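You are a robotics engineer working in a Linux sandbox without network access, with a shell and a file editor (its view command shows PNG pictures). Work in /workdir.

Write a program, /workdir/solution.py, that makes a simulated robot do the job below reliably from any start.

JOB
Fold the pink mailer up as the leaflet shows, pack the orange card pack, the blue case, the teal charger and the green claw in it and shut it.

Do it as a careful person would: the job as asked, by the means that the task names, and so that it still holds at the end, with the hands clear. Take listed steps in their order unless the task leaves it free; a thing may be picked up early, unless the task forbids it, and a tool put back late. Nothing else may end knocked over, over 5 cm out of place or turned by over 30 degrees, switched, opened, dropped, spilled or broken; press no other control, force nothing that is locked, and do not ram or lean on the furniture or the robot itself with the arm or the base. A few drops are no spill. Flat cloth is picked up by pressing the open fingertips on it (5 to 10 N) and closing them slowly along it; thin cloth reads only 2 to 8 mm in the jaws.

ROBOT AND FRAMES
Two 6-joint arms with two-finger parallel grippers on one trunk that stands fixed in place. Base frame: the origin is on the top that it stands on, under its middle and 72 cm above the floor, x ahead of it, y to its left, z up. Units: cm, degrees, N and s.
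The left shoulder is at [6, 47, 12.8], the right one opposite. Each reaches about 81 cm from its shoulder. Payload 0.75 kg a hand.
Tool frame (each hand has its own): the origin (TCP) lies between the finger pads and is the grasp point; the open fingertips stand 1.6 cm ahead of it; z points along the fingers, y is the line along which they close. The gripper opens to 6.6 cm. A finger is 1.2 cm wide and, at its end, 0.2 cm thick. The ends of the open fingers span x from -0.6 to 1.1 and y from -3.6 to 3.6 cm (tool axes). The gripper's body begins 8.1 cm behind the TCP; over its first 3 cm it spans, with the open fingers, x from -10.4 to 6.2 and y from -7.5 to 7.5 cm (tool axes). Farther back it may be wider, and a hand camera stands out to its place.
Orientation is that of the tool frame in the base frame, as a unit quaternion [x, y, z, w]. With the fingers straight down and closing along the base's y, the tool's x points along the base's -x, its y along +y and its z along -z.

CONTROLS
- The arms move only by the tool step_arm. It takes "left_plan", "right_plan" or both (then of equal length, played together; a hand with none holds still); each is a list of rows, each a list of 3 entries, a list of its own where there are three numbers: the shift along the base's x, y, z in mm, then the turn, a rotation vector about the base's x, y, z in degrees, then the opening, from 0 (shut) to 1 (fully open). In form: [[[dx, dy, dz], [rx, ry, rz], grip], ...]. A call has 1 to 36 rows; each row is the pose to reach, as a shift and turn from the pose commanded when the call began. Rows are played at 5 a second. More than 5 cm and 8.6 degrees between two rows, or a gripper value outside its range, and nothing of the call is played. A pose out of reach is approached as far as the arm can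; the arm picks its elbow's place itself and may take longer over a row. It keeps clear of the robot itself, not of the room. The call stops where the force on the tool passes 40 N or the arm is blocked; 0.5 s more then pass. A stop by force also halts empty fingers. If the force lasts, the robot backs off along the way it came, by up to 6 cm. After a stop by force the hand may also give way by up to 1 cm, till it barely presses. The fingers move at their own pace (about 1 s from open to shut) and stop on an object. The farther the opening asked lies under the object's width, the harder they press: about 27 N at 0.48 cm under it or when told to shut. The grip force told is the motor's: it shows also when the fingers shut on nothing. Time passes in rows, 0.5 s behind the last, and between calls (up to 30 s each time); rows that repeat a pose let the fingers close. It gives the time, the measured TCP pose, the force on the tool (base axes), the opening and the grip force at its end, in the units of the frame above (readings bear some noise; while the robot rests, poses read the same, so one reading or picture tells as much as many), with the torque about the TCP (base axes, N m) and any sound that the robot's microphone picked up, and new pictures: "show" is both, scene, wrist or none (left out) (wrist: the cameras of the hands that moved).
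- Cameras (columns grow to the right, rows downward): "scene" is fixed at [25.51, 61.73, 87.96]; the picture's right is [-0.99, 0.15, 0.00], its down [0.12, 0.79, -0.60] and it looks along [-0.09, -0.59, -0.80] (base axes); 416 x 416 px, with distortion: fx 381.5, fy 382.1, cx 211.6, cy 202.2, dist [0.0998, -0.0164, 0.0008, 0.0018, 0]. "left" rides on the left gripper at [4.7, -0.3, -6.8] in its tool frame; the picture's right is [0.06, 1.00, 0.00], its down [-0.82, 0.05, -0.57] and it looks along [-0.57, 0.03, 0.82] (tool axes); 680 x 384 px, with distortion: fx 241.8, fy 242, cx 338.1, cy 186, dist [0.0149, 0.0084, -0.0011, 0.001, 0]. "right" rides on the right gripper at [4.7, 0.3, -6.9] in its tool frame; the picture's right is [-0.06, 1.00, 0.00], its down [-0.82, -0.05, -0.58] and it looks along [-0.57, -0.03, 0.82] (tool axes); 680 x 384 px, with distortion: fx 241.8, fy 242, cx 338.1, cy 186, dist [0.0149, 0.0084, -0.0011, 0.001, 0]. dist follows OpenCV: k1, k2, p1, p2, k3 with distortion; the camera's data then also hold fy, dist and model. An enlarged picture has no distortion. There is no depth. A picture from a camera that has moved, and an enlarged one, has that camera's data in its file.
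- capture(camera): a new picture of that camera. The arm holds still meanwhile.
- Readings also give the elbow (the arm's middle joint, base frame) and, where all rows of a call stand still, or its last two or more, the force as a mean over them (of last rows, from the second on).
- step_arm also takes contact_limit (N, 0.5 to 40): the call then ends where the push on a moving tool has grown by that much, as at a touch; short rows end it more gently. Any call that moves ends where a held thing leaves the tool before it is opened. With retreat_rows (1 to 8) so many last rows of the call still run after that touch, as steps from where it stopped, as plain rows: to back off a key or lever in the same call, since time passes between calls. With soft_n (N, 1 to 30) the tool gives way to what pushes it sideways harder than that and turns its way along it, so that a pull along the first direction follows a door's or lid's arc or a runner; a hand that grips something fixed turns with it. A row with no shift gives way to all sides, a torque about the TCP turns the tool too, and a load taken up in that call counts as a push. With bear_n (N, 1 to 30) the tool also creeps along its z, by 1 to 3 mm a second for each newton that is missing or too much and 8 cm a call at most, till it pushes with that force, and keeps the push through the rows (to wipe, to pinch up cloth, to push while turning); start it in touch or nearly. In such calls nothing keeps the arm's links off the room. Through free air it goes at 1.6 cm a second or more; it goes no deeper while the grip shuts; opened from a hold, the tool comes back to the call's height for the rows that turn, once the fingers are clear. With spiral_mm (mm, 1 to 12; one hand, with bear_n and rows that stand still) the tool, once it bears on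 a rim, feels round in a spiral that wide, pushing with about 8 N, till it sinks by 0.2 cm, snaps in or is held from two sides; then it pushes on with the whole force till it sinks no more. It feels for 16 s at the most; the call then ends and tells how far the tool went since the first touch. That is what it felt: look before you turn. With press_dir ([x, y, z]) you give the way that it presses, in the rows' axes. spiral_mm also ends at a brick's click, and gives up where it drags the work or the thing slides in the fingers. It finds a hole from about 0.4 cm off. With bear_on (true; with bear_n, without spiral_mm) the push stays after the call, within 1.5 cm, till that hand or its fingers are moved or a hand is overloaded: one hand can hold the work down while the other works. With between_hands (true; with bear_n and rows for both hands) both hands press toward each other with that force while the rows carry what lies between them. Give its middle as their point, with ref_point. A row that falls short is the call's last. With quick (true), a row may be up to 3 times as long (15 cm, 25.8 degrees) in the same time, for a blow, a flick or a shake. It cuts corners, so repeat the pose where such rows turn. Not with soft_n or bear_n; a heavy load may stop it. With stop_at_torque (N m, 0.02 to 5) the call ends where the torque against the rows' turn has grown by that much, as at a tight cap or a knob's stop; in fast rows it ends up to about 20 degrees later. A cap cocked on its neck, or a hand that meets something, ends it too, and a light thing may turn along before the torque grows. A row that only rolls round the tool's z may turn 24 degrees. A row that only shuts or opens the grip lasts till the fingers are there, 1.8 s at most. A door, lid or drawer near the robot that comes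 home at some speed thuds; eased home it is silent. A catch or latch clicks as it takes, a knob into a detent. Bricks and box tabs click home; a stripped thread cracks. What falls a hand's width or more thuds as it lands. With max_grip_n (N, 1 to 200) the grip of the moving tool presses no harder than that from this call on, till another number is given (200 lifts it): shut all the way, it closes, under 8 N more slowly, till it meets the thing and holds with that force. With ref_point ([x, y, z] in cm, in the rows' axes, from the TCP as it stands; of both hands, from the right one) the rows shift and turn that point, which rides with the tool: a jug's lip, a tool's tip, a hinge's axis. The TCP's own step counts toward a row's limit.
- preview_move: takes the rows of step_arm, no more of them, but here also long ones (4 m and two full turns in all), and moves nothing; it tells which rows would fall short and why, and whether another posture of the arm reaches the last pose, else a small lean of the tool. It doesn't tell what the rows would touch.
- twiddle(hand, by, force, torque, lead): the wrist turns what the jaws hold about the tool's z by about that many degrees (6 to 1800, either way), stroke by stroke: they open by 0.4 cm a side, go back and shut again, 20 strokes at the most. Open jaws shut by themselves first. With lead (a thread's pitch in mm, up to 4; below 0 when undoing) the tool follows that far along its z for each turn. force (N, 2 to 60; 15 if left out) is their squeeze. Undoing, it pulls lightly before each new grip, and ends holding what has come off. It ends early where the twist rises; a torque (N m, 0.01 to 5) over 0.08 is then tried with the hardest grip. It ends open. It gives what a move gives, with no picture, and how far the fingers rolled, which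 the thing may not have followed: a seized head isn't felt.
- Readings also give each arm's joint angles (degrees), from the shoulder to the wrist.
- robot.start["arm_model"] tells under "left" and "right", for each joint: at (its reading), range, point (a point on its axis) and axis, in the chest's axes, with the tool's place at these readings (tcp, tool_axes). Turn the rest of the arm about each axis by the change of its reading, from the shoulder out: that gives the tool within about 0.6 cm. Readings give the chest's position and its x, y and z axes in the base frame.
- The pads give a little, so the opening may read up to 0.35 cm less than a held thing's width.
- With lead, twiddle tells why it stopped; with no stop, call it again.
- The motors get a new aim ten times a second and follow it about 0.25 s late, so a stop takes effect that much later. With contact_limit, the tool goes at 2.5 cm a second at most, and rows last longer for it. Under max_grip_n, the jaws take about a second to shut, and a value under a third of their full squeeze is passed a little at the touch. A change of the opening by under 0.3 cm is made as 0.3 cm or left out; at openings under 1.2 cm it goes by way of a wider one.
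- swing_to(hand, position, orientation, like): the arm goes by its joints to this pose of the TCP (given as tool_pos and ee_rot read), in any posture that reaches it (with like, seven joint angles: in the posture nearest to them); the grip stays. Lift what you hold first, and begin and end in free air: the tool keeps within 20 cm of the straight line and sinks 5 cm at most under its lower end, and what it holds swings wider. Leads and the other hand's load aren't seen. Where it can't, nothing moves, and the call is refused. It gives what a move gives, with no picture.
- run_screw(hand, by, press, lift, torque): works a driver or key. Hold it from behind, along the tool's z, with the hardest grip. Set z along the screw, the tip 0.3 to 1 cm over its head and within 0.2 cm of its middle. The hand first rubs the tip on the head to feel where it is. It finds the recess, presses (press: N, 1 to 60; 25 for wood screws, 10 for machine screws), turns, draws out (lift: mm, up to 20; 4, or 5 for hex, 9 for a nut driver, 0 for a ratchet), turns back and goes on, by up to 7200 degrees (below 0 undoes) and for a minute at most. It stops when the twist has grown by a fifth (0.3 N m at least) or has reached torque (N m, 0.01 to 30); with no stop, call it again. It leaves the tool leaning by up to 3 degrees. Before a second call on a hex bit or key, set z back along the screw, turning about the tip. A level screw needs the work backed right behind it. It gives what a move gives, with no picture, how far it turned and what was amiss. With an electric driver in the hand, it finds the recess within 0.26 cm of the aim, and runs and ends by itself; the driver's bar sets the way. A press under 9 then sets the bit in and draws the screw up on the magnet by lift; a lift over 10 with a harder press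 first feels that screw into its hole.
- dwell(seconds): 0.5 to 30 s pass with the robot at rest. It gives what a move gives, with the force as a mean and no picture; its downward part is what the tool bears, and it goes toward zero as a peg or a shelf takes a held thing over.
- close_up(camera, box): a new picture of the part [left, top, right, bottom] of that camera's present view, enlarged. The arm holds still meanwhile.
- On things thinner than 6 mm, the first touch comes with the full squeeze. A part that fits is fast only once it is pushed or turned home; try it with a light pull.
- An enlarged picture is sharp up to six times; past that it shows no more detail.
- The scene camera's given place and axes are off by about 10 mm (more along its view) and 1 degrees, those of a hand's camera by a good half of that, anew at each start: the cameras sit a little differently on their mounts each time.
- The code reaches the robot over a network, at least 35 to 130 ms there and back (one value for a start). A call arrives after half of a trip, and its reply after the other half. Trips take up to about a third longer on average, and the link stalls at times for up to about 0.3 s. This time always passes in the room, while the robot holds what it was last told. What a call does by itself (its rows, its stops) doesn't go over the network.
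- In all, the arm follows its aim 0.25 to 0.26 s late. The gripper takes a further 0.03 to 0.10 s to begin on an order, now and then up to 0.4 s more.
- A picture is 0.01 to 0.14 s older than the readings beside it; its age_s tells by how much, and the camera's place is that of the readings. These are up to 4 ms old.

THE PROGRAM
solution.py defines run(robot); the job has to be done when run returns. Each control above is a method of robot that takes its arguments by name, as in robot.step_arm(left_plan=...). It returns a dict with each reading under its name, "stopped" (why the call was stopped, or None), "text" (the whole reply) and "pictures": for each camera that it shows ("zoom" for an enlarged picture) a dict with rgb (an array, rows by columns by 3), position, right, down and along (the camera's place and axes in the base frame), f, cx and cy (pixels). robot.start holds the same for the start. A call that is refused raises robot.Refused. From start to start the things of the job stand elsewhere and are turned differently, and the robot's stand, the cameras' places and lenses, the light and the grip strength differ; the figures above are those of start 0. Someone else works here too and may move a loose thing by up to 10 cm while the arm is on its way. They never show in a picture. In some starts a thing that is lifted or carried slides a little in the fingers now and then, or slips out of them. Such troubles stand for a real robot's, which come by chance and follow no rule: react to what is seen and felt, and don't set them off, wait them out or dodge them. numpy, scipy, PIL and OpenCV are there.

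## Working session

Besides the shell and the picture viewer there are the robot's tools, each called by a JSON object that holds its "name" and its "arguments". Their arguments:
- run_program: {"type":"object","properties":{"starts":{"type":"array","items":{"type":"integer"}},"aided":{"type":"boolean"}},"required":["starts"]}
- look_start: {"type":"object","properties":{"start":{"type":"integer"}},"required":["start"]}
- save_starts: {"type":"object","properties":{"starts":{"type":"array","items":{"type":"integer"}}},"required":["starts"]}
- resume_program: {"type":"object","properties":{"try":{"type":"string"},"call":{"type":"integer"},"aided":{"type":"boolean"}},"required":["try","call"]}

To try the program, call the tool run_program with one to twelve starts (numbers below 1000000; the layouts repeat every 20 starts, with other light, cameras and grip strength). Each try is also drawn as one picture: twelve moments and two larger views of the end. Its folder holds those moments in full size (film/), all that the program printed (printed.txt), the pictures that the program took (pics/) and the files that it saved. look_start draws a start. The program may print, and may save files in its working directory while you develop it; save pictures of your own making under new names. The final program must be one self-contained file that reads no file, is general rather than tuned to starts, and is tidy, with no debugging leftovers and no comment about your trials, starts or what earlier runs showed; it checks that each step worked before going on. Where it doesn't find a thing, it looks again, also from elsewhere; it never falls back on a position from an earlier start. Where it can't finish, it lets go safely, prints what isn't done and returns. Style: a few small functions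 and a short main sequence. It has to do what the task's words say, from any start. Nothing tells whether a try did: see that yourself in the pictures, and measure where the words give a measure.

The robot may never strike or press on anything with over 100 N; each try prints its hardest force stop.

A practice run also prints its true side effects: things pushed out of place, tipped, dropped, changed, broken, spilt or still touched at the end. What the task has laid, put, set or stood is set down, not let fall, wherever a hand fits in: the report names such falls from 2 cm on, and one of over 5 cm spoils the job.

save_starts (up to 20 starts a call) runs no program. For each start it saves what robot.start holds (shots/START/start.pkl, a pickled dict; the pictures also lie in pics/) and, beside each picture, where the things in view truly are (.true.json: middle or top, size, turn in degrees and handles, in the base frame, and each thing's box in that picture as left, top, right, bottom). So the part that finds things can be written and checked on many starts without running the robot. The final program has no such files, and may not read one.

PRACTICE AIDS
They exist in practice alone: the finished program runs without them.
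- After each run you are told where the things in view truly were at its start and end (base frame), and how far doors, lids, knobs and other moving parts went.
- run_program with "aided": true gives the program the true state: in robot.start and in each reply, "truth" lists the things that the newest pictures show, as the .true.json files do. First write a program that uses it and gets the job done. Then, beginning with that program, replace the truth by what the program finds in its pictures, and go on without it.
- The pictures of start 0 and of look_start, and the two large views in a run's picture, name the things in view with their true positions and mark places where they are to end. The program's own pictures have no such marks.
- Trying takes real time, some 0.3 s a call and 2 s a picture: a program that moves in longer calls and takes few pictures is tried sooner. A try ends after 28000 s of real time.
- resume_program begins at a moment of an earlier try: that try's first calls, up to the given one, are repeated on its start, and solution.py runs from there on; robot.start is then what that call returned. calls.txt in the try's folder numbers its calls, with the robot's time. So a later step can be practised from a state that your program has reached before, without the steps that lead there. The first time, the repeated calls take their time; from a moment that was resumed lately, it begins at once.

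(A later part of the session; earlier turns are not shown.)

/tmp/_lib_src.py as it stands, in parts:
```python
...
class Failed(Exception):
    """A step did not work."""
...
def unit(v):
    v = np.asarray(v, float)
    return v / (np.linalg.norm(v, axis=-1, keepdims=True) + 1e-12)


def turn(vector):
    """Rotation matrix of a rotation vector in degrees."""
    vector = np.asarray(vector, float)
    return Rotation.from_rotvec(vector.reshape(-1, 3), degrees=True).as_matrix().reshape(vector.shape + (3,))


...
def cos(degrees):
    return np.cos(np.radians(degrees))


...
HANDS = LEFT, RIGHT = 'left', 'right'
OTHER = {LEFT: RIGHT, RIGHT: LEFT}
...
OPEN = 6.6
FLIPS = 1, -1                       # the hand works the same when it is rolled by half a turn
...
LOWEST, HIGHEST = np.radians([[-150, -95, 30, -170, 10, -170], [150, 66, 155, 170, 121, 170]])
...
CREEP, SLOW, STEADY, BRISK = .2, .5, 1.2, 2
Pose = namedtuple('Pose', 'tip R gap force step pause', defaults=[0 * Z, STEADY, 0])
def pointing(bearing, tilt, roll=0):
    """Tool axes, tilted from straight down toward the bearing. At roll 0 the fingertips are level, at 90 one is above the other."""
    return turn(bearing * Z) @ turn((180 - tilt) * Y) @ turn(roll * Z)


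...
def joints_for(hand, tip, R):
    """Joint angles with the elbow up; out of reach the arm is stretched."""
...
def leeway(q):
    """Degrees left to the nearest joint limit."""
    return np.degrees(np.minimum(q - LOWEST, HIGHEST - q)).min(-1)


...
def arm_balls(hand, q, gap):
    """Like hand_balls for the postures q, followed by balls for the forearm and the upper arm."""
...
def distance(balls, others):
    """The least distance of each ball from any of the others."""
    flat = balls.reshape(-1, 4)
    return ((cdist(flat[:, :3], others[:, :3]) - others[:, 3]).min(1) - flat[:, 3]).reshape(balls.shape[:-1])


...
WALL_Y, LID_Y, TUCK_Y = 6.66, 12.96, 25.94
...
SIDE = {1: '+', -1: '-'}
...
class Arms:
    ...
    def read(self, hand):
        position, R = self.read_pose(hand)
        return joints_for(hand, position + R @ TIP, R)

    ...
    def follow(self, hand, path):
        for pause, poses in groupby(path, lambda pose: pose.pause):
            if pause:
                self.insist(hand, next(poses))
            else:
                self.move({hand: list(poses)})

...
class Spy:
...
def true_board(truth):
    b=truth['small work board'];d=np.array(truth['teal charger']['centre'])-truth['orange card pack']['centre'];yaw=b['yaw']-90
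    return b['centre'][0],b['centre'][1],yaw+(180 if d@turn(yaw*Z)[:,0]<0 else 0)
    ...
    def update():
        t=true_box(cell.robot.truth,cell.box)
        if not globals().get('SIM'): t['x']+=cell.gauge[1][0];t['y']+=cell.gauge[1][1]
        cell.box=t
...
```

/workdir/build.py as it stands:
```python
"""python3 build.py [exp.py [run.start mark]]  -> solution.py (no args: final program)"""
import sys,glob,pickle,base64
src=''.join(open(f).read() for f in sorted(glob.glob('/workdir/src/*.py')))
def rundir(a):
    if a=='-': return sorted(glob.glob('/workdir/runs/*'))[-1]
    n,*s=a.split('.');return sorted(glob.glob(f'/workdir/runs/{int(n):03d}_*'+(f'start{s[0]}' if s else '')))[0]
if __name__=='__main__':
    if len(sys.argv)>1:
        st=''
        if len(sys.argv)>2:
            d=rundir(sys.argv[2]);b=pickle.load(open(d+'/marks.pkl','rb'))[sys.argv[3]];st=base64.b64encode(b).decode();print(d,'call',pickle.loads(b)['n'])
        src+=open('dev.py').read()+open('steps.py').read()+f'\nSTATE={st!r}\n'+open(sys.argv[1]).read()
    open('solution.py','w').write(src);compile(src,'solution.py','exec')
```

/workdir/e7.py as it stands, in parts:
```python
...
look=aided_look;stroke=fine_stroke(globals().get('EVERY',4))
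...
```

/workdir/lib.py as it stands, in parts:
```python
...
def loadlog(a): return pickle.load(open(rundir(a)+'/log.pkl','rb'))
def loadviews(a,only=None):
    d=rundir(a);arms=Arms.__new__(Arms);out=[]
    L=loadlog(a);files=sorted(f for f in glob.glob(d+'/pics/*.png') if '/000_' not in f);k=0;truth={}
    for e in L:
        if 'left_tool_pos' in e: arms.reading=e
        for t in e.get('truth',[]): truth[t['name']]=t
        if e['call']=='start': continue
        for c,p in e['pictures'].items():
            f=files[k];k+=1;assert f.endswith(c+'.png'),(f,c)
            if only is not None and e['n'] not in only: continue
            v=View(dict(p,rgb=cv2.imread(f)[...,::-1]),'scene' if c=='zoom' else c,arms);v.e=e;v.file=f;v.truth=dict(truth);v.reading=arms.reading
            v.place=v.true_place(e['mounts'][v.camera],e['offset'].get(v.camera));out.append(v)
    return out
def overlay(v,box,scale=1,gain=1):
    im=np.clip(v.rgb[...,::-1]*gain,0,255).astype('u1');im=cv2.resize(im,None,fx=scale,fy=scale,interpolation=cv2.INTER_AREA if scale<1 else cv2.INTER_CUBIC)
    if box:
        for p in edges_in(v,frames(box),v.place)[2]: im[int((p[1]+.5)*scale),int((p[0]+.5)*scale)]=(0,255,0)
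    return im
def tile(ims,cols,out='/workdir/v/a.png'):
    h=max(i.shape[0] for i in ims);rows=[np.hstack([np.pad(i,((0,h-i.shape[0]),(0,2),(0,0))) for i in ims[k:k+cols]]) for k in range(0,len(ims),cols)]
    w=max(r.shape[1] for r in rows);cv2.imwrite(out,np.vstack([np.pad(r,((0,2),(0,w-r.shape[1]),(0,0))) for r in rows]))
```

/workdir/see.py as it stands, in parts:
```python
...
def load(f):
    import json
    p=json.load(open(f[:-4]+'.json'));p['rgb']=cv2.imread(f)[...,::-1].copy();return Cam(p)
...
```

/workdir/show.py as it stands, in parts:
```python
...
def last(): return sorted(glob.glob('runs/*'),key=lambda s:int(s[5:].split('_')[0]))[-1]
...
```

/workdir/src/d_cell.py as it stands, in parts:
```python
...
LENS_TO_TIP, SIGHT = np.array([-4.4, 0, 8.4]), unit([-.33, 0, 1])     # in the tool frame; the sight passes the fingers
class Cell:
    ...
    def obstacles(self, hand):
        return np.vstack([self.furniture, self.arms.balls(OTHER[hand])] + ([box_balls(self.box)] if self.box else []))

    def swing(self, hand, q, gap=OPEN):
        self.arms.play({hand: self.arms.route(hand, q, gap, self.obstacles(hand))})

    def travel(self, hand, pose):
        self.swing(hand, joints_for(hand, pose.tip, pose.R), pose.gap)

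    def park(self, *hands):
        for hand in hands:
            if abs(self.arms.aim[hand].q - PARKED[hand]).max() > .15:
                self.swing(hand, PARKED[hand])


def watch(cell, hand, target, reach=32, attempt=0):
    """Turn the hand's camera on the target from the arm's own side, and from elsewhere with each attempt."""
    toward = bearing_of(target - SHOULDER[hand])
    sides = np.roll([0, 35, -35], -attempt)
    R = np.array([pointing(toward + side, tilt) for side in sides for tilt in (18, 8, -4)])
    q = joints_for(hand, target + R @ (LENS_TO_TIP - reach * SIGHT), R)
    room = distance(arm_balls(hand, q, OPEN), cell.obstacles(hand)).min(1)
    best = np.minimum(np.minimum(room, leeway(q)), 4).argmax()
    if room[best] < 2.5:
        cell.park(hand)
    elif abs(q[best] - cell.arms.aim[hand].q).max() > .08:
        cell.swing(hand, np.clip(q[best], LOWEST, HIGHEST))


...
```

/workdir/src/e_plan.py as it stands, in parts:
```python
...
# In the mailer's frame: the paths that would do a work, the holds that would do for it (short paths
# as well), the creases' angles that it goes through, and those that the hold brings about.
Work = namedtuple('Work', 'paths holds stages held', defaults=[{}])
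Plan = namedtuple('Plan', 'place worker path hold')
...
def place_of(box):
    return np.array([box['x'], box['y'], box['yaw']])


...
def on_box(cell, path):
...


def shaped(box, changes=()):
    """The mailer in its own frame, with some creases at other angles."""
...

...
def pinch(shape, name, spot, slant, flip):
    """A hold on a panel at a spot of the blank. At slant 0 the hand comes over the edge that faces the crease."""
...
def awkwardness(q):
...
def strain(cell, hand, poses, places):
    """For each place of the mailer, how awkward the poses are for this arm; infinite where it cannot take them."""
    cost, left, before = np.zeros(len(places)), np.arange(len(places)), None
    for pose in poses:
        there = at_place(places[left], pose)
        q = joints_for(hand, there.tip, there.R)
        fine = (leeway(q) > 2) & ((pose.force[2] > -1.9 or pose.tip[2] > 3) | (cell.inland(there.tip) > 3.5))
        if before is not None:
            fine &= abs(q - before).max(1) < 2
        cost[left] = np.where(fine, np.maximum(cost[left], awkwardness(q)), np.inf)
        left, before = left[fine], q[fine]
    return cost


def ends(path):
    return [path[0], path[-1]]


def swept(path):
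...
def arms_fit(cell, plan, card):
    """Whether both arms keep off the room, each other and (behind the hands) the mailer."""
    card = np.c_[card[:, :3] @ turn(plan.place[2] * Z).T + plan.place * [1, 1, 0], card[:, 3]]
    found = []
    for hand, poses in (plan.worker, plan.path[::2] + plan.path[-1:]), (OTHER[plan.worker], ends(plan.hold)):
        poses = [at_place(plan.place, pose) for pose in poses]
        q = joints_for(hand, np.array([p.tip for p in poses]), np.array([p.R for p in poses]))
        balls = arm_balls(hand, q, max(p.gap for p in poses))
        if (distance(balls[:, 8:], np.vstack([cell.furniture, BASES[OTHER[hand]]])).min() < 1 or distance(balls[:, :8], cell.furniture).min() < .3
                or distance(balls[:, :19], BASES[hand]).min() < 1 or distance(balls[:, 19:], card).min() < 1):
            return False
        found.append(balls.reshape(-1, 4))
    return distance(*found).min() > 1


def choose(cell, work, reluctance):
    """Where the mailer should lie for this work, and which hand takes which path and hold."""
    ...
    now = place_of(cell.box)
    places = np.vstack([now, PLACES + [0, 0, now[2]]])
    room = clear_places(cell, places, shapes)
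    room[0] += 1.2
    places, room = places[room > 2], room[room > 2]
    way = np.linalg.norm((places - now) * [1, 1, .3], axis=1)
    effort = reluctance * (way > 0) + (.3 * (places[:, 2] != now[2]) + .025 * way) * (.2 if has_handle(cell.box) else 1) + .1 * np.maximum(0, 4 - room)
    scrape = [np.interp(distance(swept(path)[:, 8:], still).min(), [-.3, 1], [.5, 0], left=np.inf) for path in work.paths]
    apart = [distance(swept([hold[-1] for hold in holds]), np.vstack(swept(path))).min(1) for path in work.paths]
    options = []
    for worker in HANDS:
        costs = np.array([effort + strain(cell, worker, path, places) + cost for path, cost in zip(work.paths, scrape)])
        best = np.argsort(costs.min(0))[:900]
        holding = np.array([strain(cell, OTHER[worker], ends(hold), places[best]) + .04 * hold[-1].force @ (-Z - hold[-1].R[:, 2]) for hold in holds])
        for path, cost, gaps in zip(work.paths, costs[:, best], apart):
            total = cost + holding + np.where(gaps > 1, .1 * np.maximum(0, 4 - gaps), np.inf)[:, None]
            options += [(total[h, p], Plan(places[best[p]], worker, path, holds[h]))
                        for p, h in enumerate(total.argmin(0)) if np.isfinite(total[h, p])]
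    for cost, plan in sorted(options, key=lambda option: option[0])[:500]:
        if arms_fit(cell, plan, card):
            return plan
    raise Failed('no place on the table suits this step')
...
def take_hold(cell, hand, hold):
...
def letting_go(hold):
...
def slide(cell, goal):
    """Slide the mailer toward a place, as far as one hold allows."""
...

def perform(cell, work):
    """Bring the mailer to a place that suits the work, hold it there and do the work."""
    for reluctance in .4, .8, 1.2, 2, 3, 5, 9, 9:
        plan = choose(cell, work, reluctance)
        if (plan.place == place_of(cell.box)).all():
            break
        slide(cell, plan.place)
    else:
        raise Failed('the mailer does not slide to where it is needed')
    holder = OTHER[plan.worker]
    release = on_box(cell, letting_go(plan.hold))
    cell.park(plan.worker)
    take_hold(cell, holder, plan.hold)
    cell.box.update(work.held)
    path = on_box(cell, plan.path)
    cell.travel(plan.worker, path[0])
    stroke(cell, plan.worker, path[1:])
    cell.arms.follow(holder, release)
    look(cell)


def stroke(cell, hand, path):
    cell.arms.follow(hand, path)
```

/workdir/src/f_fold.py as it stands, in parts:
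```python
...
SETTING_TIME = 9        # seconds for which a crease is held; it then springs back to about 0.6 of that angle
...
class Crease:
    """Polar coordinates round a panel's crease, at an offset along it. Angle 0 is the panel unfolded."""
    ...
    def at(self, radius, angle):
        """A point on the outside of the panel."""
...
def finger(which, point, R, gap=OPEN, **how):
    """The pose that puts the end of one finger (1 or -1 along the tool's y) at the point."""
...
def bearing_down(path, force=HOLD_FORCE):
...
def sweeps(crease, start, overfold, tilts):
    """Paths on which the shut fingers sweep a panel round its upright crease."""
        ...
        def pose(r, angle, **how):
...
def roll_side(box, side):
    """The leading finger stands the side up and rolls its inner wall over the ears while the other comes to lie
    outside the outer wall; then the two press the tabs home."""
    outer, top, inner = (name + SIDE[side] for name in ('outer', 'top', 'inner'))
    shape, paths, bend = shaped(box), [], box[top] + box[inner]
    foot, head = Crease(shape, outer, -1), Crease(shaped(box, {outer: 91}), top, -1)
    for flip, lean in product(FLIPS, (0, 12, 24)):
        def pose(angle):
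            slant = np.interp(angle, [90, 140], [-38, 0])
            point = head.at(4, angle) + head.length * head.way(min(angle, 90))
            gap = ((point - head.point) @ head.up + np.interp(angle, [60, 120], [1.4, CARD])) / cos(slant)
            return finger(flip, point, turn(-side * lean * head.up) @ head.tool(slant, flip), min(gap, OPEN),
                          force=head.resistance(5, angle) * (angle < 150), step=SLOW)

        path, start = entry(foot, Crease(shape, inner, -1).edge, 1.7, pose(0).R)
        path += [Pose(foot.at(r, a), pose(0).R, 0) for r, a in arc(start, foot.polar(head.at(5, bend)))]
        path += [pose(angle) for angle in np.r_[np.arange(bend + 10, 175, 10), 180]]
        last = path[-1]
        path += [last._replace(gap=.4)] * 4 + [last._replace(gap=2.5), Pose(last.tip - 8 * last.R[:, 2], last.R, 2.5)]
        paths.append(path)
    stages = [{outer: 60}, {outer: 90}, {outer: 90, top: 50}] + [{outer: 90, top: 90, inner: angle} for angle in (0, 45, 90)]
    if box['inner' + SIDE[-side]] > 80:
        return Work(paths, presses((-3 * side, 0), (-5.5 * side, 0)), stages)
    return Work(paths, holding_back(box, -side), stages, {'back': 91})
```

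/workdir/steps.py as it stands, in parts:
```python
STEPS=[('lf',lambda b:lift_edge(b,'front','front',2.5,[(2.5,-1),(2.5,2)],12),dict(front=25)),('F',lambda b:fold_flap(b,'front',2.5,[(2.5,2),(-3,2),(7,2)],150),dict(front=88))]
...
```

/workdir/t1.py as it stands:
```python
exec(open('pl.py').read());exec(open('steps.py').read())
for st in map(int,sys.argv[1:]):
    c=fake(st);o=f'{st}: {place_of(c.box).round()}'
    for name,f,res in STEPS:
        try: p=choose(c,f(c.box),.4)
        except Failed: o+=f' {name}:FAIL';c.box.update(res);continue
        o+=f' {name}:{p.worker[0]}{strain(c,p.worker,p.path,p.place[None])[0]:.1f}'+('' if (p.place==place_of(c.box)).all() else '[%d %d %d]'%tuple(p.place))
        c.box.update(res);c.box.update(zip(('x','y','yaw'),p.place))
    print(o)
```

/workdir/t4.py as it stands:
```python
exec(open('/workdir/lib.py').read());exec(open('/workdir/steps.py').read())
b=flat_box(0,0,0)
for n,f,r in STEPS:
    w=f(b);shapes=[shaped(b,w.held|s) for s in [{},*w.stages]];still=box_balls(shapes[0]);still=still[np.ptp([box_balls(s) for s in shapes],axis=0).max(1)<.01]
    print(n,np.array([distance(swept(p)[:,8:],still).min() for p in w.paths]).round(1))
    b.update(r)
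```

```bash
cd /workdir; python3 sh.py - lrt 370 480 | grep -v ' l- ' | cut -c1-240 | sed 's/ fe+[89][0-9]//; s/ be+[89][0-9]//; s/ fe-[89][0-9]//; s/ be-[89][0-9]//; s/ fr8[0-9]//' | tail -42
```

```text
370 R+ r  |l -10.8 2.8 3.0 e 0.0 -0.2 -0.3 F -3 2 10 g0.2|r 10.1 -1.0 11.3 e 0.1 0.1 -0.1 F 2 -3 -7 g0.0 o+86 t+6 i+12 M23.1 -5.6 303
371 R+ r  |l -10.7 2.8 3.0 e 0.0 -0.2 -0.3 F -5 1 9 g0.2|r 10.1 -0.2 9.6 e -0.1 0.0 0.1 F 2 1 9 g4.3 o+90 t+14 i+19 M22.9 -5.6 302
372 R+ r  |l -10.6 3.0 3.0 e 0.0 -0.2 -0.3 F -3 1 9 g0.2|r 9.4 0.1 8.1 e -0.2 -0.0 0.0 F 2 2 7 g6.0 o+90 t+32 i+22 M22.7 -5.6 302
373 R+ r  |l -10.7 2.8 3.0 e 0.0 -0.2 -0.3 F -4 2 9 g0.2|r 8.8 0.2 6.4 e -0.1 -0.1 -0.1 F 1 -3 4 g6.6 o+90 t+53 i+21 M22.7 -5.6 301
374 R+ r  |l -10.7 2.8 3.0 e 0.0 -0.2 -0.3 F -2 0 9 g0.2|r 8.5 0.3 4.9 e -0.0 0.0 -0.1 F 1 2 6 g6.6 o+90 t+74 i+21 M22.7 -5.6 301
375 R+ r  |l -10.7 2.8 3.0 e 0.0 -0.2 -0.3 F -2 1 9 g0.2|r 8.7 -0.0 4.2 e 0.0 -0.0 -0.1 F -1 1 -4 g5.7 o+87 t+93 i+22 M22.7 -5.6 301
376 R+ r  |l -10.7 2.8 3.0 e 0.0 -0.2 -0.3 F -2 1 8 g0.2|r 8.8 -0.3 3.8 e -0.0 0.0 0.0 F 4 -9 2 g4.4 o+88 t+96 i+35 M22.7 -5.6 301
377 R+ r  |l -10.7 2.8 3.0 e 0.0 -0.2 -0.3 F -2 1 10 g0.2|r 9.3 -0.5 3.2 e -0.0 0.0 0.1 F 4 -8 3 g3.3 o+89 t+98 i+52 M22.7 -5.6 301
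378 R+ r  |l -10.7 2.9 3.0 e 0.0 -0.2 -0.3 F -3 1 9 g0.2|r 9.6 -0.4 3.0 e -0.4 0.3 0.4 F -6 1 14 g2.2 o+89 t+98 i+63 M22.8 -5.6 302
379 R+ r  |l -10.7 2.9 3.0 e 0.0 -0.2 -0.3 F -2 1 8 g0.2|r 9.9 -0.4 3.0 e -0.5 0.3 0.6 F -8 7 6 g1.5 o+89 t+78 i+92 M22.8 -5.6 302
380 R+ r  |l -10.6 2.8 3.0 e 0.0 -0.2 -0.3 F -2 1 9 g0.2|r 10.3 -0.4 3.0 e -0.2 0.3 0.6 F -6 7 4 g0.8 o+90 t+71 i+110 M22.8 -5.5 302
381 R+ r  |l -10.6 2.8 3.0 e 0.0 -0.2 -0.3 F -2 1 10 g0.2|r 10.3 -0.6 2.9 e -0.1 0.2 0.5 F -5 5 1 g2.5 o+90 t+78 i+102 M22.8 -5.5 302
382 R+ r  |l -10.6 2.8 3.0 e 0.0 -0.2 -0.3 F -3 1 9 g0.2|r 10.3 -4.0 9.7 e -0.1 -0.0 -0.1 F -0 1 -9 g2.5 o+90 t+78 i+101 M22.8 -5.5 302
```

```bash
cd /workdir; cat an5.py; python3 an5.py 33 | cut -c1-300; python3 - <<'E'
exec(open('/workdir/lib.py').read())
L=loadlog('33')
for e in L:
    if e['n'] in(380,381): print(e['text'][:900]);print([k for k in e if k not in('text','truth')])
print([t for t in L[-1]['truth'] if 'inner' in t['name'] or t['name']=='pink mailer'])
for e in L:
    for t in e.get('truth',[]):
        if t['name']=='pink mailer right inner wall' and e['n']>377: print(e['n'],t)
V=loadviews('33')
tile([overlay(v,None,.9 if v.camera!='scene' else 345/len(v.rgb),1.4) for v in V[:6]],3)
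E
```

```text
exec(open('lib.py').read())
import re
for a in sys.argv[1:]:
    seen=set()
    for e in loadlog(a):
        t=e.get('text','');l=[x for x in t.split('\n') if x and not re.match(r'(left|right)_|clock|chest',x)]
        k=re.sub(r'[-\d.]+','#',' '.join(l))[:150]
        if k not in seen: seen.add(k);print(a,e['n'],e['call'],' | '.join(l)[:420])
33 362 start taken
33 363 step_arm right joints allow a turn about the tool's z of: [170.0, -170.0]
33 364 step_arm left joints allow a turn about the tool's z of: [70.0, -270.0]
33 384 close_up 2.09 times; it has an f, cx and cy of its own
clock: 788.5
left_tool_pos: [18.66, 4.78, 4.15]
left_ee_rot: [0.928, 0.296, 0.213, -0.076]
left_wrist_force: [-0.6, 2.4, 9.1]
left_mean force: [-0.6, 2.66, 9.14]
left_ft_torque: [-0.11, -0.21, -0.04]
left_finger_gap: 0.17
left_grasp_force: 33.0
left_joint angles: [83.2, 31.9, 0.0, 83.9, -22.6, 79.2, -54.2]
left_elbow: [8.48, 26.21, 35.09]
right_tool_pos: [27.24, -13.83, 4.77]
right_ee_rot: [-0.29, 0.929, 0.067, 0.221]
right_wrist_force: [2.8, 8.9, 3.5]
right_mean force: [2.51, 8.03, 4.57]
right_ft_torque: [-0.22, 0.12, -0.27]
right_finger_gap: 0.84
right_grasp_force: 23.0
right_joint angles: [63.8, 5.0, 0.0, 125.6, -27.5, 28.5, 50.9]
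right_elbow: [9.8, -39.28, 42.2]
right joints allow a turn about the tool's z of: [120.0, -220.0]
chest position: [-0.01, 0.01, 12.81]
chest axes: [[1.0, 0.0, 0.0001], [0.0, 1.0, 0.0], [-0.0001, 0.0, 1.0]]
['stopped', 'clock', 'left_tool_pos', 'left_ee_rot', 'left_wrist_force', 'left_mean force', 'left_ft_torque', 'left_finger_gap', 'left_grasp_force', 'left_joint angles', 'left_elbow', 'right_tool_pos', 'right_ee_rot', 'right_wrist_force', 'right_mean force', 'right_ft_torque', 'right_finger_gap', 'right_grasp_force', 'right_joint angles', 'right_elbow', "right joints allow a turn about the tool's z of", 'chest position', 'chest axes', 'call', 'n', 'tag', 'pictures', 'aim', 'offset', 'box', 'mounts']
clock: 789.7
left_tool_pos: [18.66, 4.78, 4.14]
left_ee_rot: [0.928, 0.297, 0.212, -0.077]
left_wrist_force: [-0.7, 2.4, 9.7]
left_mean force: [-0.64, 2.42, 9.22]
left_ft_torque: [-0.05, -0.2, 0.01]
left_finger_gap: 0.17
left_grasp_force: 33.0
left_joint angles: [83.2, 31.9, 0.0, 83.9, -22.7, 79.2, -54.2]
left_elbow: [8.48, 26.21, 35.09]
right_tool_pos: [27.16, -13.96, 4.66]
right_ee_rot: [-0.297, 0.927, 0.065, 0.22]
right_wrist_force: [1.8, 6.5, 1.4]
right_mean force: [2.21, 6.62, 1.66]
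right_ft_torque: [-0.01, 0.05, 0.0]
right_finger_gap: 2.52
right_grasp_force: 0.0
right_joint angles: [63.8, 5.0, 0.0, 125.9, -27.5, 28.5, 50.2]
right_elbow: [9.8, -39.28, 42.2]
right joints allow a turn about the tool's z of: [120.0, -220.0]
chest position: [-0.01, 0.01, 12.81]
chest axes: [[1.0, 0.0, 0.0001], [0.0, 1.0, 0.0], [-0.0001, 0.0, 1.0]]
['stopped', 'clock', 'left_tool_pos', 'left_ee_rot', 'left_wrist_force', 'left_mean force', 'left_ft_torque', 'left_finger_gap', 'left_grasp_force', 'left_joint angles', 'left_elbow', 'right_tool_pos', 'right_ee_rot', 'right_wrist_force', 'right_mean force', 'right_ft_torque', 'right_finger_gap', 'right_grasp_force', 'right_joint angles', 'right_elbow', "right joints allow a turn about the tool's z of", 'chest position', 'chest axes', 'call', 'n', 'tag', 'pictures', 'aim', 'offset', 'box', 'mounts']
[{'name': 'pink mailer', 'centre': [26.4, -23.9, 0.3], 'size': [21.6, 13.3, 0.3], 'yaw': -58.0, 'tilt': 1, 'foot_top_z': [0.0, 0.6]}, {'name': 'pink mailer left inner wall', 'centre': [15.2, -6.2, 0.2], 'handles': [[14.0, -4.2, 0.2]], 'moves': 'turns', 'axis': [0.85, 0.53, 0.0], 'pivot': [16.9, -8.8, 0.2], 'now': 0.1, 'shut_open': [90.0, 0.0]}]
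378 {'name': 'pink mailer right inner wall', 'centre': [27.7, -13.4, 3.4], 'handles': [[27.2, -12.7, 1.3]], 'moves': 'turns', 'axis': [-0.85, -0.53, 0.0], 'pivot': [28.2, -14.3, 6.4], 'now': 62.9, 'shut_open': [90.0, 0.0]}
379 {'name': 'pink mailer right inner wall', 'centre': [27.9, -13.8, 3.6], 'handles': [[27.7, -13.4, 1.3]], 'moves': 'turns', 'axis': [-0.85, -0.53, 0.0], 'pivot': [28.2, -14.3, 6.6], 'now': 92.1, 'shut_open': [90.0, 0.0]}
380 {'name': 'pink mailer right inner wall', 'centre': [28.2, -14.2, 3.6], 'handles': [[28.2, -14.2, 1.2]], 'moves': 'turns', 'axis': [-0.85, -0.53, 0.0], 'pivot': [28.2, -14.2, 6.7], 'now': 109.5, 'shut_open': [90.0, 0.0]}
381 {'name': 'pink mailer right inner wall', 'centre': [28.2, -14.1, 3.5], 'handles': [[28.1, -14.1, 1.2]], 'moves': 'turns', 'axis': [-0.85, -0.53, 0.0], 'pivot': [28.2, -14.2, 6.6], 'now': 101.7, 'shut_open': [90.0, 0.0]}
382 {'name': 'pink mailer right inner wall', 'centre': [28.2, -14.1, 3.5], 'handles': [[28.1, -14.1, 1.2]], 'moves': 'turns', 'axis': [-0.85, -0.53, 0.0], 'pivot': [28.2, -14.2, 6.6], 'now': 101.0, 'shut_open': [90.0, 0.0]}
383 {'name': 'pink mailer right inner wall', 'centre': [28.0, -14.3, 3.5], 'handles': [[28.0, -14.3, 1.2]], 'moves': 'turns', 'axis': [-0.85, -0.53, 0.0], 'pivot': [28.0, -14.3, 6.6], 'now': 100.7, 'shut_open': [90.0, 0.0]}
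384 {'name': 'pink mailer right inner wall', 'centre': [28.0, -14.3, 3.5], 'handles': [[28.0, -14.3, 1.2]], 'moves': 'turns', 'axis': [-0.85, -0.53, 0.0], 'pivot': [28.0, -14.3, 6.6], 'now': 100.7, 'shut_open': [90.0, 0.0]}
385 {'name': 'pink mailer right inner wall', 'centre': [28.0, -14.3, 3.5], 'handles': [[28.0, -14.3, 1.2]], 'moves': 'turns', 'axis': [-0.85, -0.53, 0.0], 'pivot': [28.0, -14.3, 6.6], 'now': 100.7, 'shut_open': [90.0, 0.0]}
386 {'name': 'pink mailer right inner wall', 'centre': [28.0, -14.3, 3.5], 'handles': [[28.0, -14.3, 1.2]], 'moves': 'turns', 'axis': [-0.85, -0.53, 0.0], 'pivot': [28.0, -14.3, 6.6], 'now': 100.7, 'shut_open': [90.0, 0.0]}
387 {'name': 'pink mailer right inner wall', 'centre': [28.0, -14.3, 3.5], 'handles': [[28.0, -14.3, 1.2]], 'moves': 'turns', 'axis': [-0.85, -0.53, 0.0], 'pivot': [28.0, -14.3, 6.6], 'now': 100.7, 'shut_open': [90.0, 0.0]}
388 {'name': 'pink mailer right inner wall', 'centre': [28.0, -14.3, 3.5], 'handles': [[28.0, -14.3, 1.2]], 'moves': 'turns', 'axis': [-0.85, -0.53, 0.0], 'pivot': [28.0, -14.3, 6.6], 'now': 100.7, 'shut_open': [90.0, 0.0]}
389 {'name': 'pink mailer right inner wall', 'centre': [28.0, -14.3, 3.5], 'handles': [[28.0, -14.3, 1.2]], 'moves': 'turns', 'axis': [-0.85, -0.53, 0.0], 'pivot': [28.0, -14.3, 6.6], 'now': 100.7, 'shut_open': [90.0, 0.0]}
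390 {'name': 'pink mailer right inner wall', 'centre': [28.0, -14.3, 3.5], 'handles': [[28.0, -14.3, 1.2]], 'moves': 'turns', 'axis': [-0.85, -0.53, 0.0], 'pivot': [28.0, -14.3, 6.6], 'now': 100.7, 'shut_open': [90.0, 0.0]}
392 {'name': 'pink mailer right inner wall', 'centre': [28.1, -14.2, 3.5], 'handles': [[28.0, -14.2, 1.2]], 'moves': 'turns', 'axis': [-0.85, -0.53, 0.0], 'pivot': [28.1, -14.3, 6.6], 'now': 100.7, 'shut_open': [90.0, 0.0]}
393 {'name': 'pink mailer right inner wall', 'centre': [31.8, -32.4, 3.5], 'handles': [[31.7, -32.4, 1.2]], 'moves': 'turns', 'axis': [-0.85, -0.53, 0.0], 'pivot': [31.8, -32.5, 6.6], 'now': 100.7, 'shut_open': [90.0, 0.0]}
396 {'name': 'pink mailer right inner wall', 'centre': [31.8, -32.4, 3.5], 'handles': [[31.8, -32.4, 1.2]], 'moves': 'turns', 'axis': [-0.85, -0.53, 0.0], 'pivot': [31.8, -32.5, 6.6], 'now': 100.7, 'shut_open': [90.0, 0.0]}Traceback (most recent call last):
  File "<stdin>", line 9, in <module>
  File "<string>", line 15, in loadviews
AssertionError: ('/workdir/runs/033_start10/pics/416_right.png', 'zoom')
```

View /workdir/v/a.png

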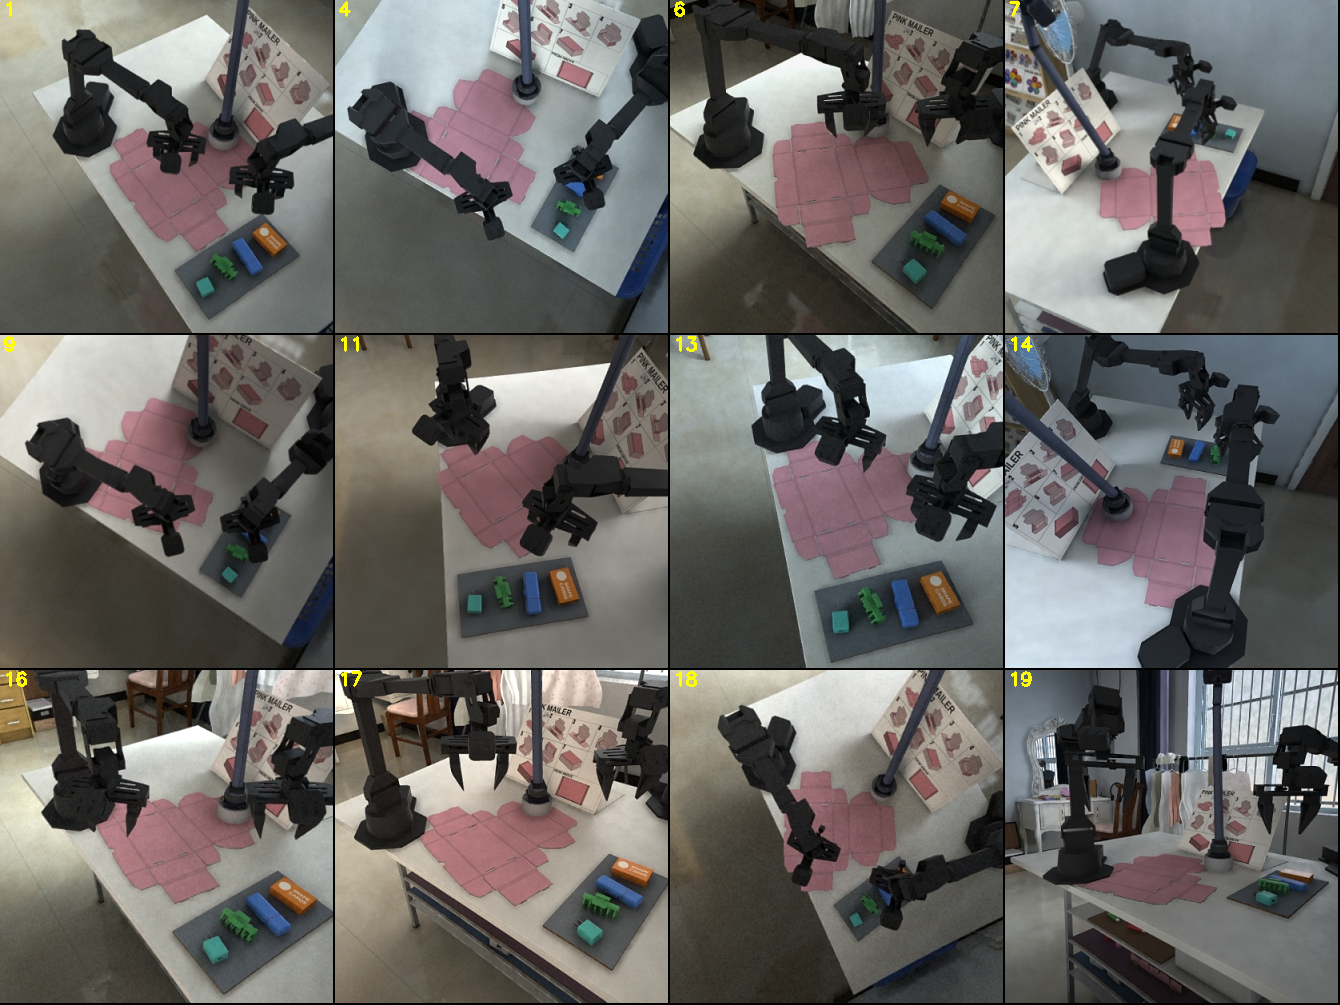

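```bash
cd /workdir; ls runs/033_start10/pics/*.png | xargs -n1 basename | tr '\n' ' '; python3 sh.py 33 lrta 388 480 | cut -c1-240 | sed 's/ fe+[89][0-9]//; s/ be+[89][0-9]//; s/ fe-[89][0-9]//; s/ be-[89][0-9]//; s/ fr8[0-9]//'
python3 - <<'E'
p='/workdir/lib.py';s=open(p).read()
s=s.replace(";k=0;truth={}\n",";k=len(files)-sum(len(e['pictures']) for e in L[1:]);truth={}\n")
open(p,'w').write(s)
exec(s)
V=loadviews('33')
tile([overlay(v,None,.7 if v.camera!='scene' else 268/len(v.rgb),1.4) for v in V[:6]],3)
E
```

```text
416_right.png 439_zoom.png 442_left.png 443_right.png 450_zoom.png 454_left.png 455_right.png 389   |l -39.7 36.1 23.3 e -0.1 0.0 -0.1 F 5 8 5 g6.6|r 11.2 -3.9 22.3 e -0.1 0.1 0.1 F -0 -0 -6 g6.6 ba84 o+90 t+78 i+101 M22.6 -5.7 302
390   |l -39.9 36.1 23.3 e -0.3 0.1 -0.1 F 4 5 4 g6.6|r 40.1 -13.8 23.4 e 0.0 -0.0 -0.0 F 5 9 4 g6.6 o+90 t+78 i+101 M22.6 -5.7 302
391   |l -39.9 36.1 23.3 e -0.3 0.0 -0.1 F 3 5 2 g6.6|r -5.0 -6.9 8.5 e -0.1 0.1 0.0 F 13 -10 -2 g4.0 ba84 t+78 M22.6 -5.7 302
392   |l -39.9 35.9 23.3 e -0.3 0.0 -0.2 F 2 4 1 g6.6|r -3.2 -6.8 3.6 e 0.1 0.0 -0.2 F 8 -7 6 g0.2 fr90 ba84 o+90 t+78 i+101 M22.7 -5.6 302
393   |l -57.3 42.4 23.3 e -0.3 0.0 -0.1 F 3 4 2 g6.6|r -3.2 -6.9 3.6 e -0.2 0.1 -0.1 F -10 9 -2 g0.2 fr90 ba84 o+90 t+78 i+101 M26.4 -23.8 302
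394   |l -57.3 42.4 23.3 e -0.3 0.0 -0.1 F 2 3 1 g6.6|r -5.2 -6.9 9.3 e -0.1 -0.0 -0.1 F 1 1 -8 g4.0 fr91 ba84 t+78 M26.4 -23.8 302
396   |l -57.3 42.4 23.3 e -0.3 -0.0 -0.1 F 1 3 1 g6.6|r 3.2 -11.6 22.1 e -0.1 0.1 -0.0 F -4 7 6 g6.5 fr91 o+90 t+78 i+101 M26.4 -23.8 302
397   |l -16.8 4.6 12.6 e 0.5 -0.2 1.6 F -15 3 4 g6.6|r 3.2 -11.6 22.1 e 0.0 0.0 -0.1 F -4 6 4 g6.5 fr91 ba84 li23 tu6 M26.4 -23.9 302 tilt1
```

View /workdir/v/a.png

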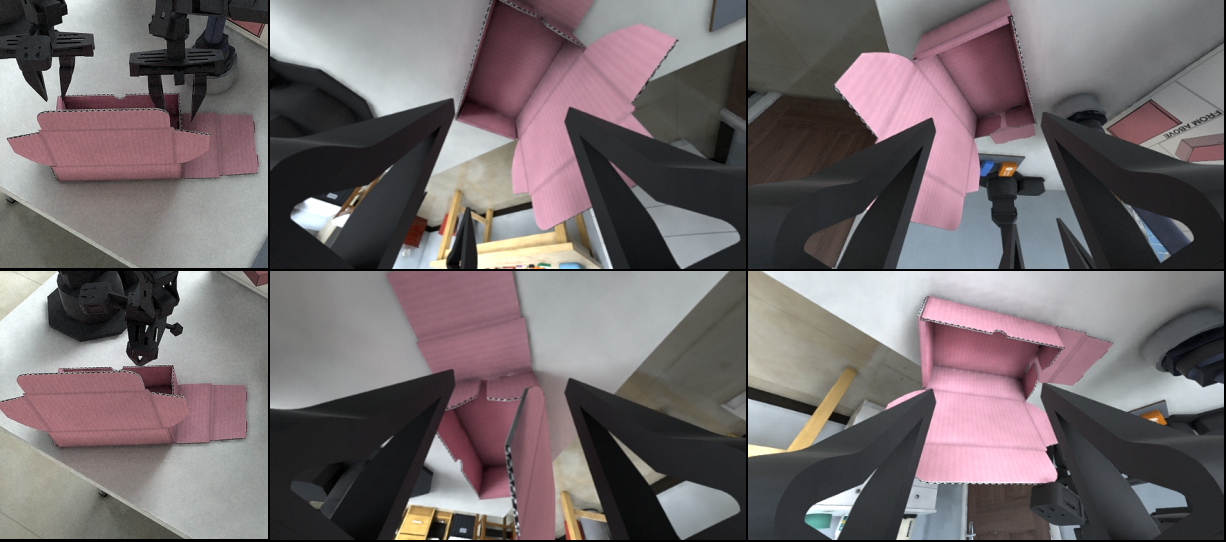

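```bash
cd /workdir
python3 - <<'E'
p='src/d_cell.py';s=open(p).read()
s=s.replace("""    q = joints_for(hand, target + R @ (LENS_TO_TIP - reach * SIGHT), R)
    room = distance(arm_balls(hand, q, OPEN), cell.obstacles(hand)).min(1)
    best = np.minimum(np.minimum(room, leeway(q)), 4).argmax()
""","""    q = joints_for(hand, target + R @ (LENS_TO_TIP - reach * SIGHT), R)
    ease, q = leeway(q), np.clip(q, LOWEST, HIGHEST)
    room = distance(arm_balls(hand, q, OPEN), cell.obstacles(hand)).min(1)
    best = (np.minimum(room, 4) + np.clip(ease, -10, 4) / 10).argmax()
""").replace("cell.swing(hand, np.clip(q[best], LOWEST, HIGHEST))","cell.swing(hand, q[best])")
open(p,'w').write(s)

p='src/e_plan.py';s=open(p).read()
s=s.replace("""# as well), the creases' angles that it goes through, and those that the hold brings about.
Work = namedtuple('Work', 'paths holds stages held', defaults=[{}])""","""# as well; none if one hand is enough), the creases' angles that it goes through, those that the hold
# brings about, and the hands that may do it.
Work = namedtuple('Work', 'paths holds stages held hands', defaults=[[], [], {}, HANDS])""")
s=s.replace("    return [path[0], path[-1]]","    return path[:1] + path[-1:]")
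s=s.replace("""    for hand, poses in (plan.worker, plan.path[::2] + plan.path[-1:]), (OTHER[plan.worker], ends(plan.hold)):
""","""    for hand, poses in [(plan.worker, plan.path[::2] + plan.path[-1:])] + [(OTHER[plan.worker], ends(plan.hold))] * bool(plan.hold):
""").replace("    return distance(*found).min() > 1\n","    return not plan.hold or distance(*found).min() > 1\n")
s=s.replace("""    apart = [distance(swept([hold[-1] for hold in holds]), np.vstack(swept(path))).min(1) for path in work.paths]
    options = []
    for worker in HANDS:
""","""    if work.holds:
        apart = [distance(swept([hold[-1] for hold in holds]), np.vstack(swept(path))).min(1) for path in work.paths if holds]
    else:
        holds, apart = [[]], np.full((len(work.paths), 1), 9)
    options = []
    for worker in work.hands:
""").replace("+ .04 * hold[-1].force @ (-Z - hold[-1].R[:, 2]) for hold in holds])","for hold in holds])")
s=s.replace("np.maximum(cost[left], awkwardness(q)), np.inf)","np.maximum(cost[left], awkwardness(q) + .04 * max(0, -pose.force[2]) * (1 + pose.R[2, 2])), np.inf)")
a=s.index('def perform');b=s.index('def stroke')
s=s[:a]+'''def arrange(cell, work):
    """Bring the mailer to a place that suits the work."""
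    for reluctance in .4, .8, 1.2, 2, 3, 5, 9, 9:
        plan = choose(cell, work, reluctance)
        if (plan.place == place_of(cell.box)).all():
            return plan
        slide(cell, plan.place)
    raise Failed('the mailer does not slide to where it is needed')


def perform(cell, work):
    plan = arrange(cell, work)
    holder = OTHER[plan.worker]
    cell.park(plan.worker if plan.hold else holder)
    if plan.hold:
        take_hold(cell, holder, plan.hold)
        cell.box.update(work.held)
    path = on_box(cell, plan.path)
    cell.travel(plan.worker, path[0])
    stroke(cell, plan.worker, path[1:])
    if plan.hold:
        cell.arms.follow(holder, on_box(cell, letting_go(plan.hold)))
    look(cell)


'''+s[b:]
open(p,'w').write(s)

p='src/f_fold.py';s=open(p).read()
s=s.replace("""        last = path[-1]
        path += [last._replace(gap=.4)] * 4 + [last._replace(gap=2.5), Pose(last.tip - 8 * last.R[:, 2], last.R, 2.5)]
        paths.append(path)
""","""        last, rim = path[-1], head.at(.6, 90)
        path += [last._replace(gap=.4)] * 4 + [last._replace(gap=2.5), Pose(rim + Z, last.R, 2.5), Pose(rim + Z, last.R, 0)]
        path += [Pose(rim, last.R, 0, step=SLOW)] + [Pose(rim, last.R, 0, -force * Z) for force in (4, 8, 12, 12, 12, 0)]
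        paths.append(path + [Pose(rim - 4 * last.R[:, 2], last.R, 0)])
""").replace("outside the outer wall; then the two press the tabs home.","outside the outer wall. The two squeeze the tabs into their slots and then press them home from above.")
s+='''

def fold_wing(box, side, overfold):
    name = 'wing' + SIDE[side]
    holds = [bearing_down(pinch(shaped(box), 'tuck', (x * side, 28.5), slant, flip), 3) for x, slant, flip in product((5, 1), (0, -25, 25), FLIPS)]
    return Work(sweeps(Crease(shaped(box), name, 21), box[name], overfold, (42, 58, 74)), holds, [{name: angle} for angle in (45, 90, 120, overfold)])


def fold_tuck(box, overfold):
    """Take the tuck and turn it. It is left well short of square: its spring will keep the lid shut."""
    paths = []
    for slant, flip in product((0, -20, 20), FLIPS):
        def grip(angle):
            return pinch(shaped(box, {'tuck': angle}), 'tuck', (0, 28.3), slant, flip)

        path = grip(box['tuck']) + [grip(angle)[-1] for angle in np.linspace(box['tuck'], overfold, 8)]
        path += [path[-1]._replace(pause=SETTING_TIME)] + [grip(share * overfold)[-1] for share in (.85, .7, .57)]
        paths.append(path + grip(.57 * overfold)[1::-1])
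    return Work(paths, stages=[{'tuck': 50}, {'tuck': overfold}])


def shut_lid(box):
    """One finger bends the tuck in and steers it behind the front wall; then the other presses the lid down."""
    def stage(rise, tuck):
        return {'lid': 180 - box['back'] - rise, 'tuck': tuck}

    def spots(rise, tuck):
        crease = Crease(shaped(box, stage(rise, tuck)), 'tuck')
        return crease.at(3.7, tuck), crease.at(-3, 0)

    rise, paths = 180 - box['back'] - box['lid'], []
    corners = [(rise, box['tuck']), (min(rise, 61), 88), (44, 112), (30, 111), (19, 106)]
    way = [step for a, b in zip(corners, corners[1:]) for step in np.linspace(a, b, 4)[:-1]] + corners[-1:]
    for flip, lean in product(FLIPS, (0, -20, 20)):
        def steer(on_tuck, on_lid):
            _, ahead, up = on_lid - on_tuck
            R = pointing(90, max(0, np.degrees(np.arctan2(up, ahead))), 90 * flip) @ turn(lean * Y)
            return finger(-flip, on_tuck, R, np.hypot(ahead, up), force=3 * unit([0, WALL_Y, WALL_Y] - on_lid), step=SLOW)

        path = [steer(*spots(*step)) for step in way]
        R = pointing(90, 10, 90 * flip) @ turn(lean * Y)
        path += [finger(flip, spots(19, 90)[1], path[-1].R)] + [finger(flip, spots(r, 90)[1], R, force=-3 * Z, step=SLOW) for r in (12, 6, 0)]
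        path += [finger(flip, spots(-1.5, 90)[1], R, force=-9 * Z, pause=SETTING_TIME), finger(flip, spots(0, 90)[1] + 6 * Z, R, step=SLOW)]
        paths.append([Pose(path[0].tip + 3 * Z, *path[0][1:3]), path[0]._replace(force=0 * Z)] + path[1:])
    spot = Crease(shaped(box), 'back').at(5, box['back'])
    backstops = [[Pose(spot + (away + .6 * cos(tilt)) * Y, pointing(-90, tilt, roll), OPEN, step=SLOW) for away in (3, 0)]
                 for tilt, roll in product((35, 48, 60), (0, 180))]
    return Work(paths, backstops, [stage(*step) for step in way[::2]] + [stage(0, 85)])
'''
open(p,'w').write(s)
p='steps.py';s=open(p).read()
s+='''for s,n in (1,'+'),(-1,'-'): STEPS+=[('w'+n,lambda b,s=s:fold_wing(b,s,150),{'wing'+n:90})]
STEPS+=[('T',lambda b:fold_tuck(b,108),dict(tuck=60)),('C',shut_lid,dict(lid=95,tuck=84))]
'''
open(p,'w').write(s)
E
python3 t4.py | tail -6; python3 t1.py 10 5 19 2
```

```text
l- [4.9 3.9 5.9 4.8]
R- [ 2.   3.3  3.2 -2.8 -0.6  1.3]
w+ [3.3 2.9 2.6 5.4 4.9 4.7 5.5 4.8 4.9]
w- [3.3 2.6 2.8 5.4 4.7 4.9 5.5 4.9 4.8]
T [3.9 3.9 2.5 2.8 2.8 2.5]
C [6.6 4.5 5.2 6.6 4.5 5.3]
10: [ 20.  -2. 107.] lf:l0.0[22 -2 127] F:l0.2 lb+:l0.0[30 -4 77] be+:l0.0 lb-:r0.0[28 -4 117] be-:r0.0 B:r0.0[26 -4 217] fe+:r0.0[26 -4 317] fe-:l0.0[26 -16 277] l+:r0.0[30 -6 277] R+:r0.1[26 -4 317] l-:l0.0[28 -4 267] R-:l0.0[26 -10 237] w+:r0.0[20 -4 297] w-:l0.1[26 -16 297] T:l0.1[26 0 297] C:r0.0[26 -22 397]
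5: [ 18. -19.  64.] lf:r0.0[18 -24 64] F:r0.1[20 -24 64] lb+:l0.0 be+:l0.2 lb-:r0.0[14 -24 14] be-:r0.1[20 -24 14] B:r0.7[12 -16 -106] fe+:l0.0[28 -14 -236] fe-:r0.0 l+:l0.2 R+:l1.2[26 -14 -246] l-:r0.0[20 -8 -246] R-:r0.0 w+:l0.0[12 -12 -306] w-:l0.0[24 -20 -446] T:r0.2[20 -16 -446] C:r0.0[30 -22 -316]
19: [ 13. -28.  59.] lf:r0.0[16 -24 99] F:r0.1[16 -22 99] lb+:l0.0[22 -24 49] be+:l0.7 lb-:r0.0[18 -10 139] be-:r0.0 B:r0.0[40 -4 229] fe+:r0.2 fe-:r0.0[18 -10 139] l+:l0.1[12 -24 79] R+:FAIL l-:r0.0[16 -10 159] R-:r0.0[18 -10 149] w+:l0.1[12 -14 59] w-:l0.0[16 -22 -91] T:r0.5 C:r0.0[30 -18 49]
2: [ 19.  -8. 117.] lf:l0.2[20 -8 117] F:l0.1 lb+:l0.0[22 -18 67] be+:l0.0 lb-:r0.0[20 -18 17] be-:r0.2 B:l0.0[22 -10 -63] fe+:l0.0[28 -14 87] fe-:r0.0[22 -12 127] l+:l0.0[26 -20 87] R+:r0.2[24 -6 -53] l-:l0.0[26 -10 -93] R-:r0.0[20 -10 -213] w+:l0.0[18 -10 -303] w-:r0.0[22 2 -233] T:l0.4 C:l0.1
```

```bash
cd /workdir; python3 - <<'E'
exec(open('/workdir/lib.py').read())
ims=[];rows=[]
for st in range(20):
    T={t['name']:t for c in('scene','left','right') for t in json.load(open(f'shots/{st}/pics/000_{c}.true.json'))['things']}
    try:
        x,y,yaw=true_board(T);R=turn(yaw*Z)
        rows.append(f'{st} '+' | '.join('%.1f %.1f %d'%(*((np.array(T[n]['centre'])-[x,y,0])@R)[:2],(T[n]['yaw']-yaw)%180) for n in('orange card pack','blue case','green claw','teal charger') if n in T))
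    except KeyError as e: rows.append(f'{st} {e}')
    for c in 'left','right':
        for t in json.load(open(f'shots/{st}/pics/000_{c}.true.json'))['things']:
            if t['name'] in('green claw','teal charger'):
                l,u,r,d=[k for k in t.values() if isinstance(k,list) and len(k)==4][0];im=cv2.imread(f'shots/{st}/pics/000_{c}.png');s=max(r-l,d-u)+10
                ims.append((s*(1.6 if 'teal' in t['name'] else 1),t['name'],cv2.resize(cv2.getRectSubPix(im,(int(s),int(s)),((l+r)/2,(u+d)/2)),(200,200),interpolation=cv2.INTER_CUBIC)))
print('\n'.join(rows));print([T[n] for n in('green claw','teal charger')])
tile([i[2] for n in('green claw','teal charger') for i in sorted([k for k in ims if k[1]==n],key=lambda k:-k[0])[:6]],6)
E
```

```text
Traceback (most recent call last):
  File "<stdin>", line 12, in <module>
IndexError: list index out of range
```

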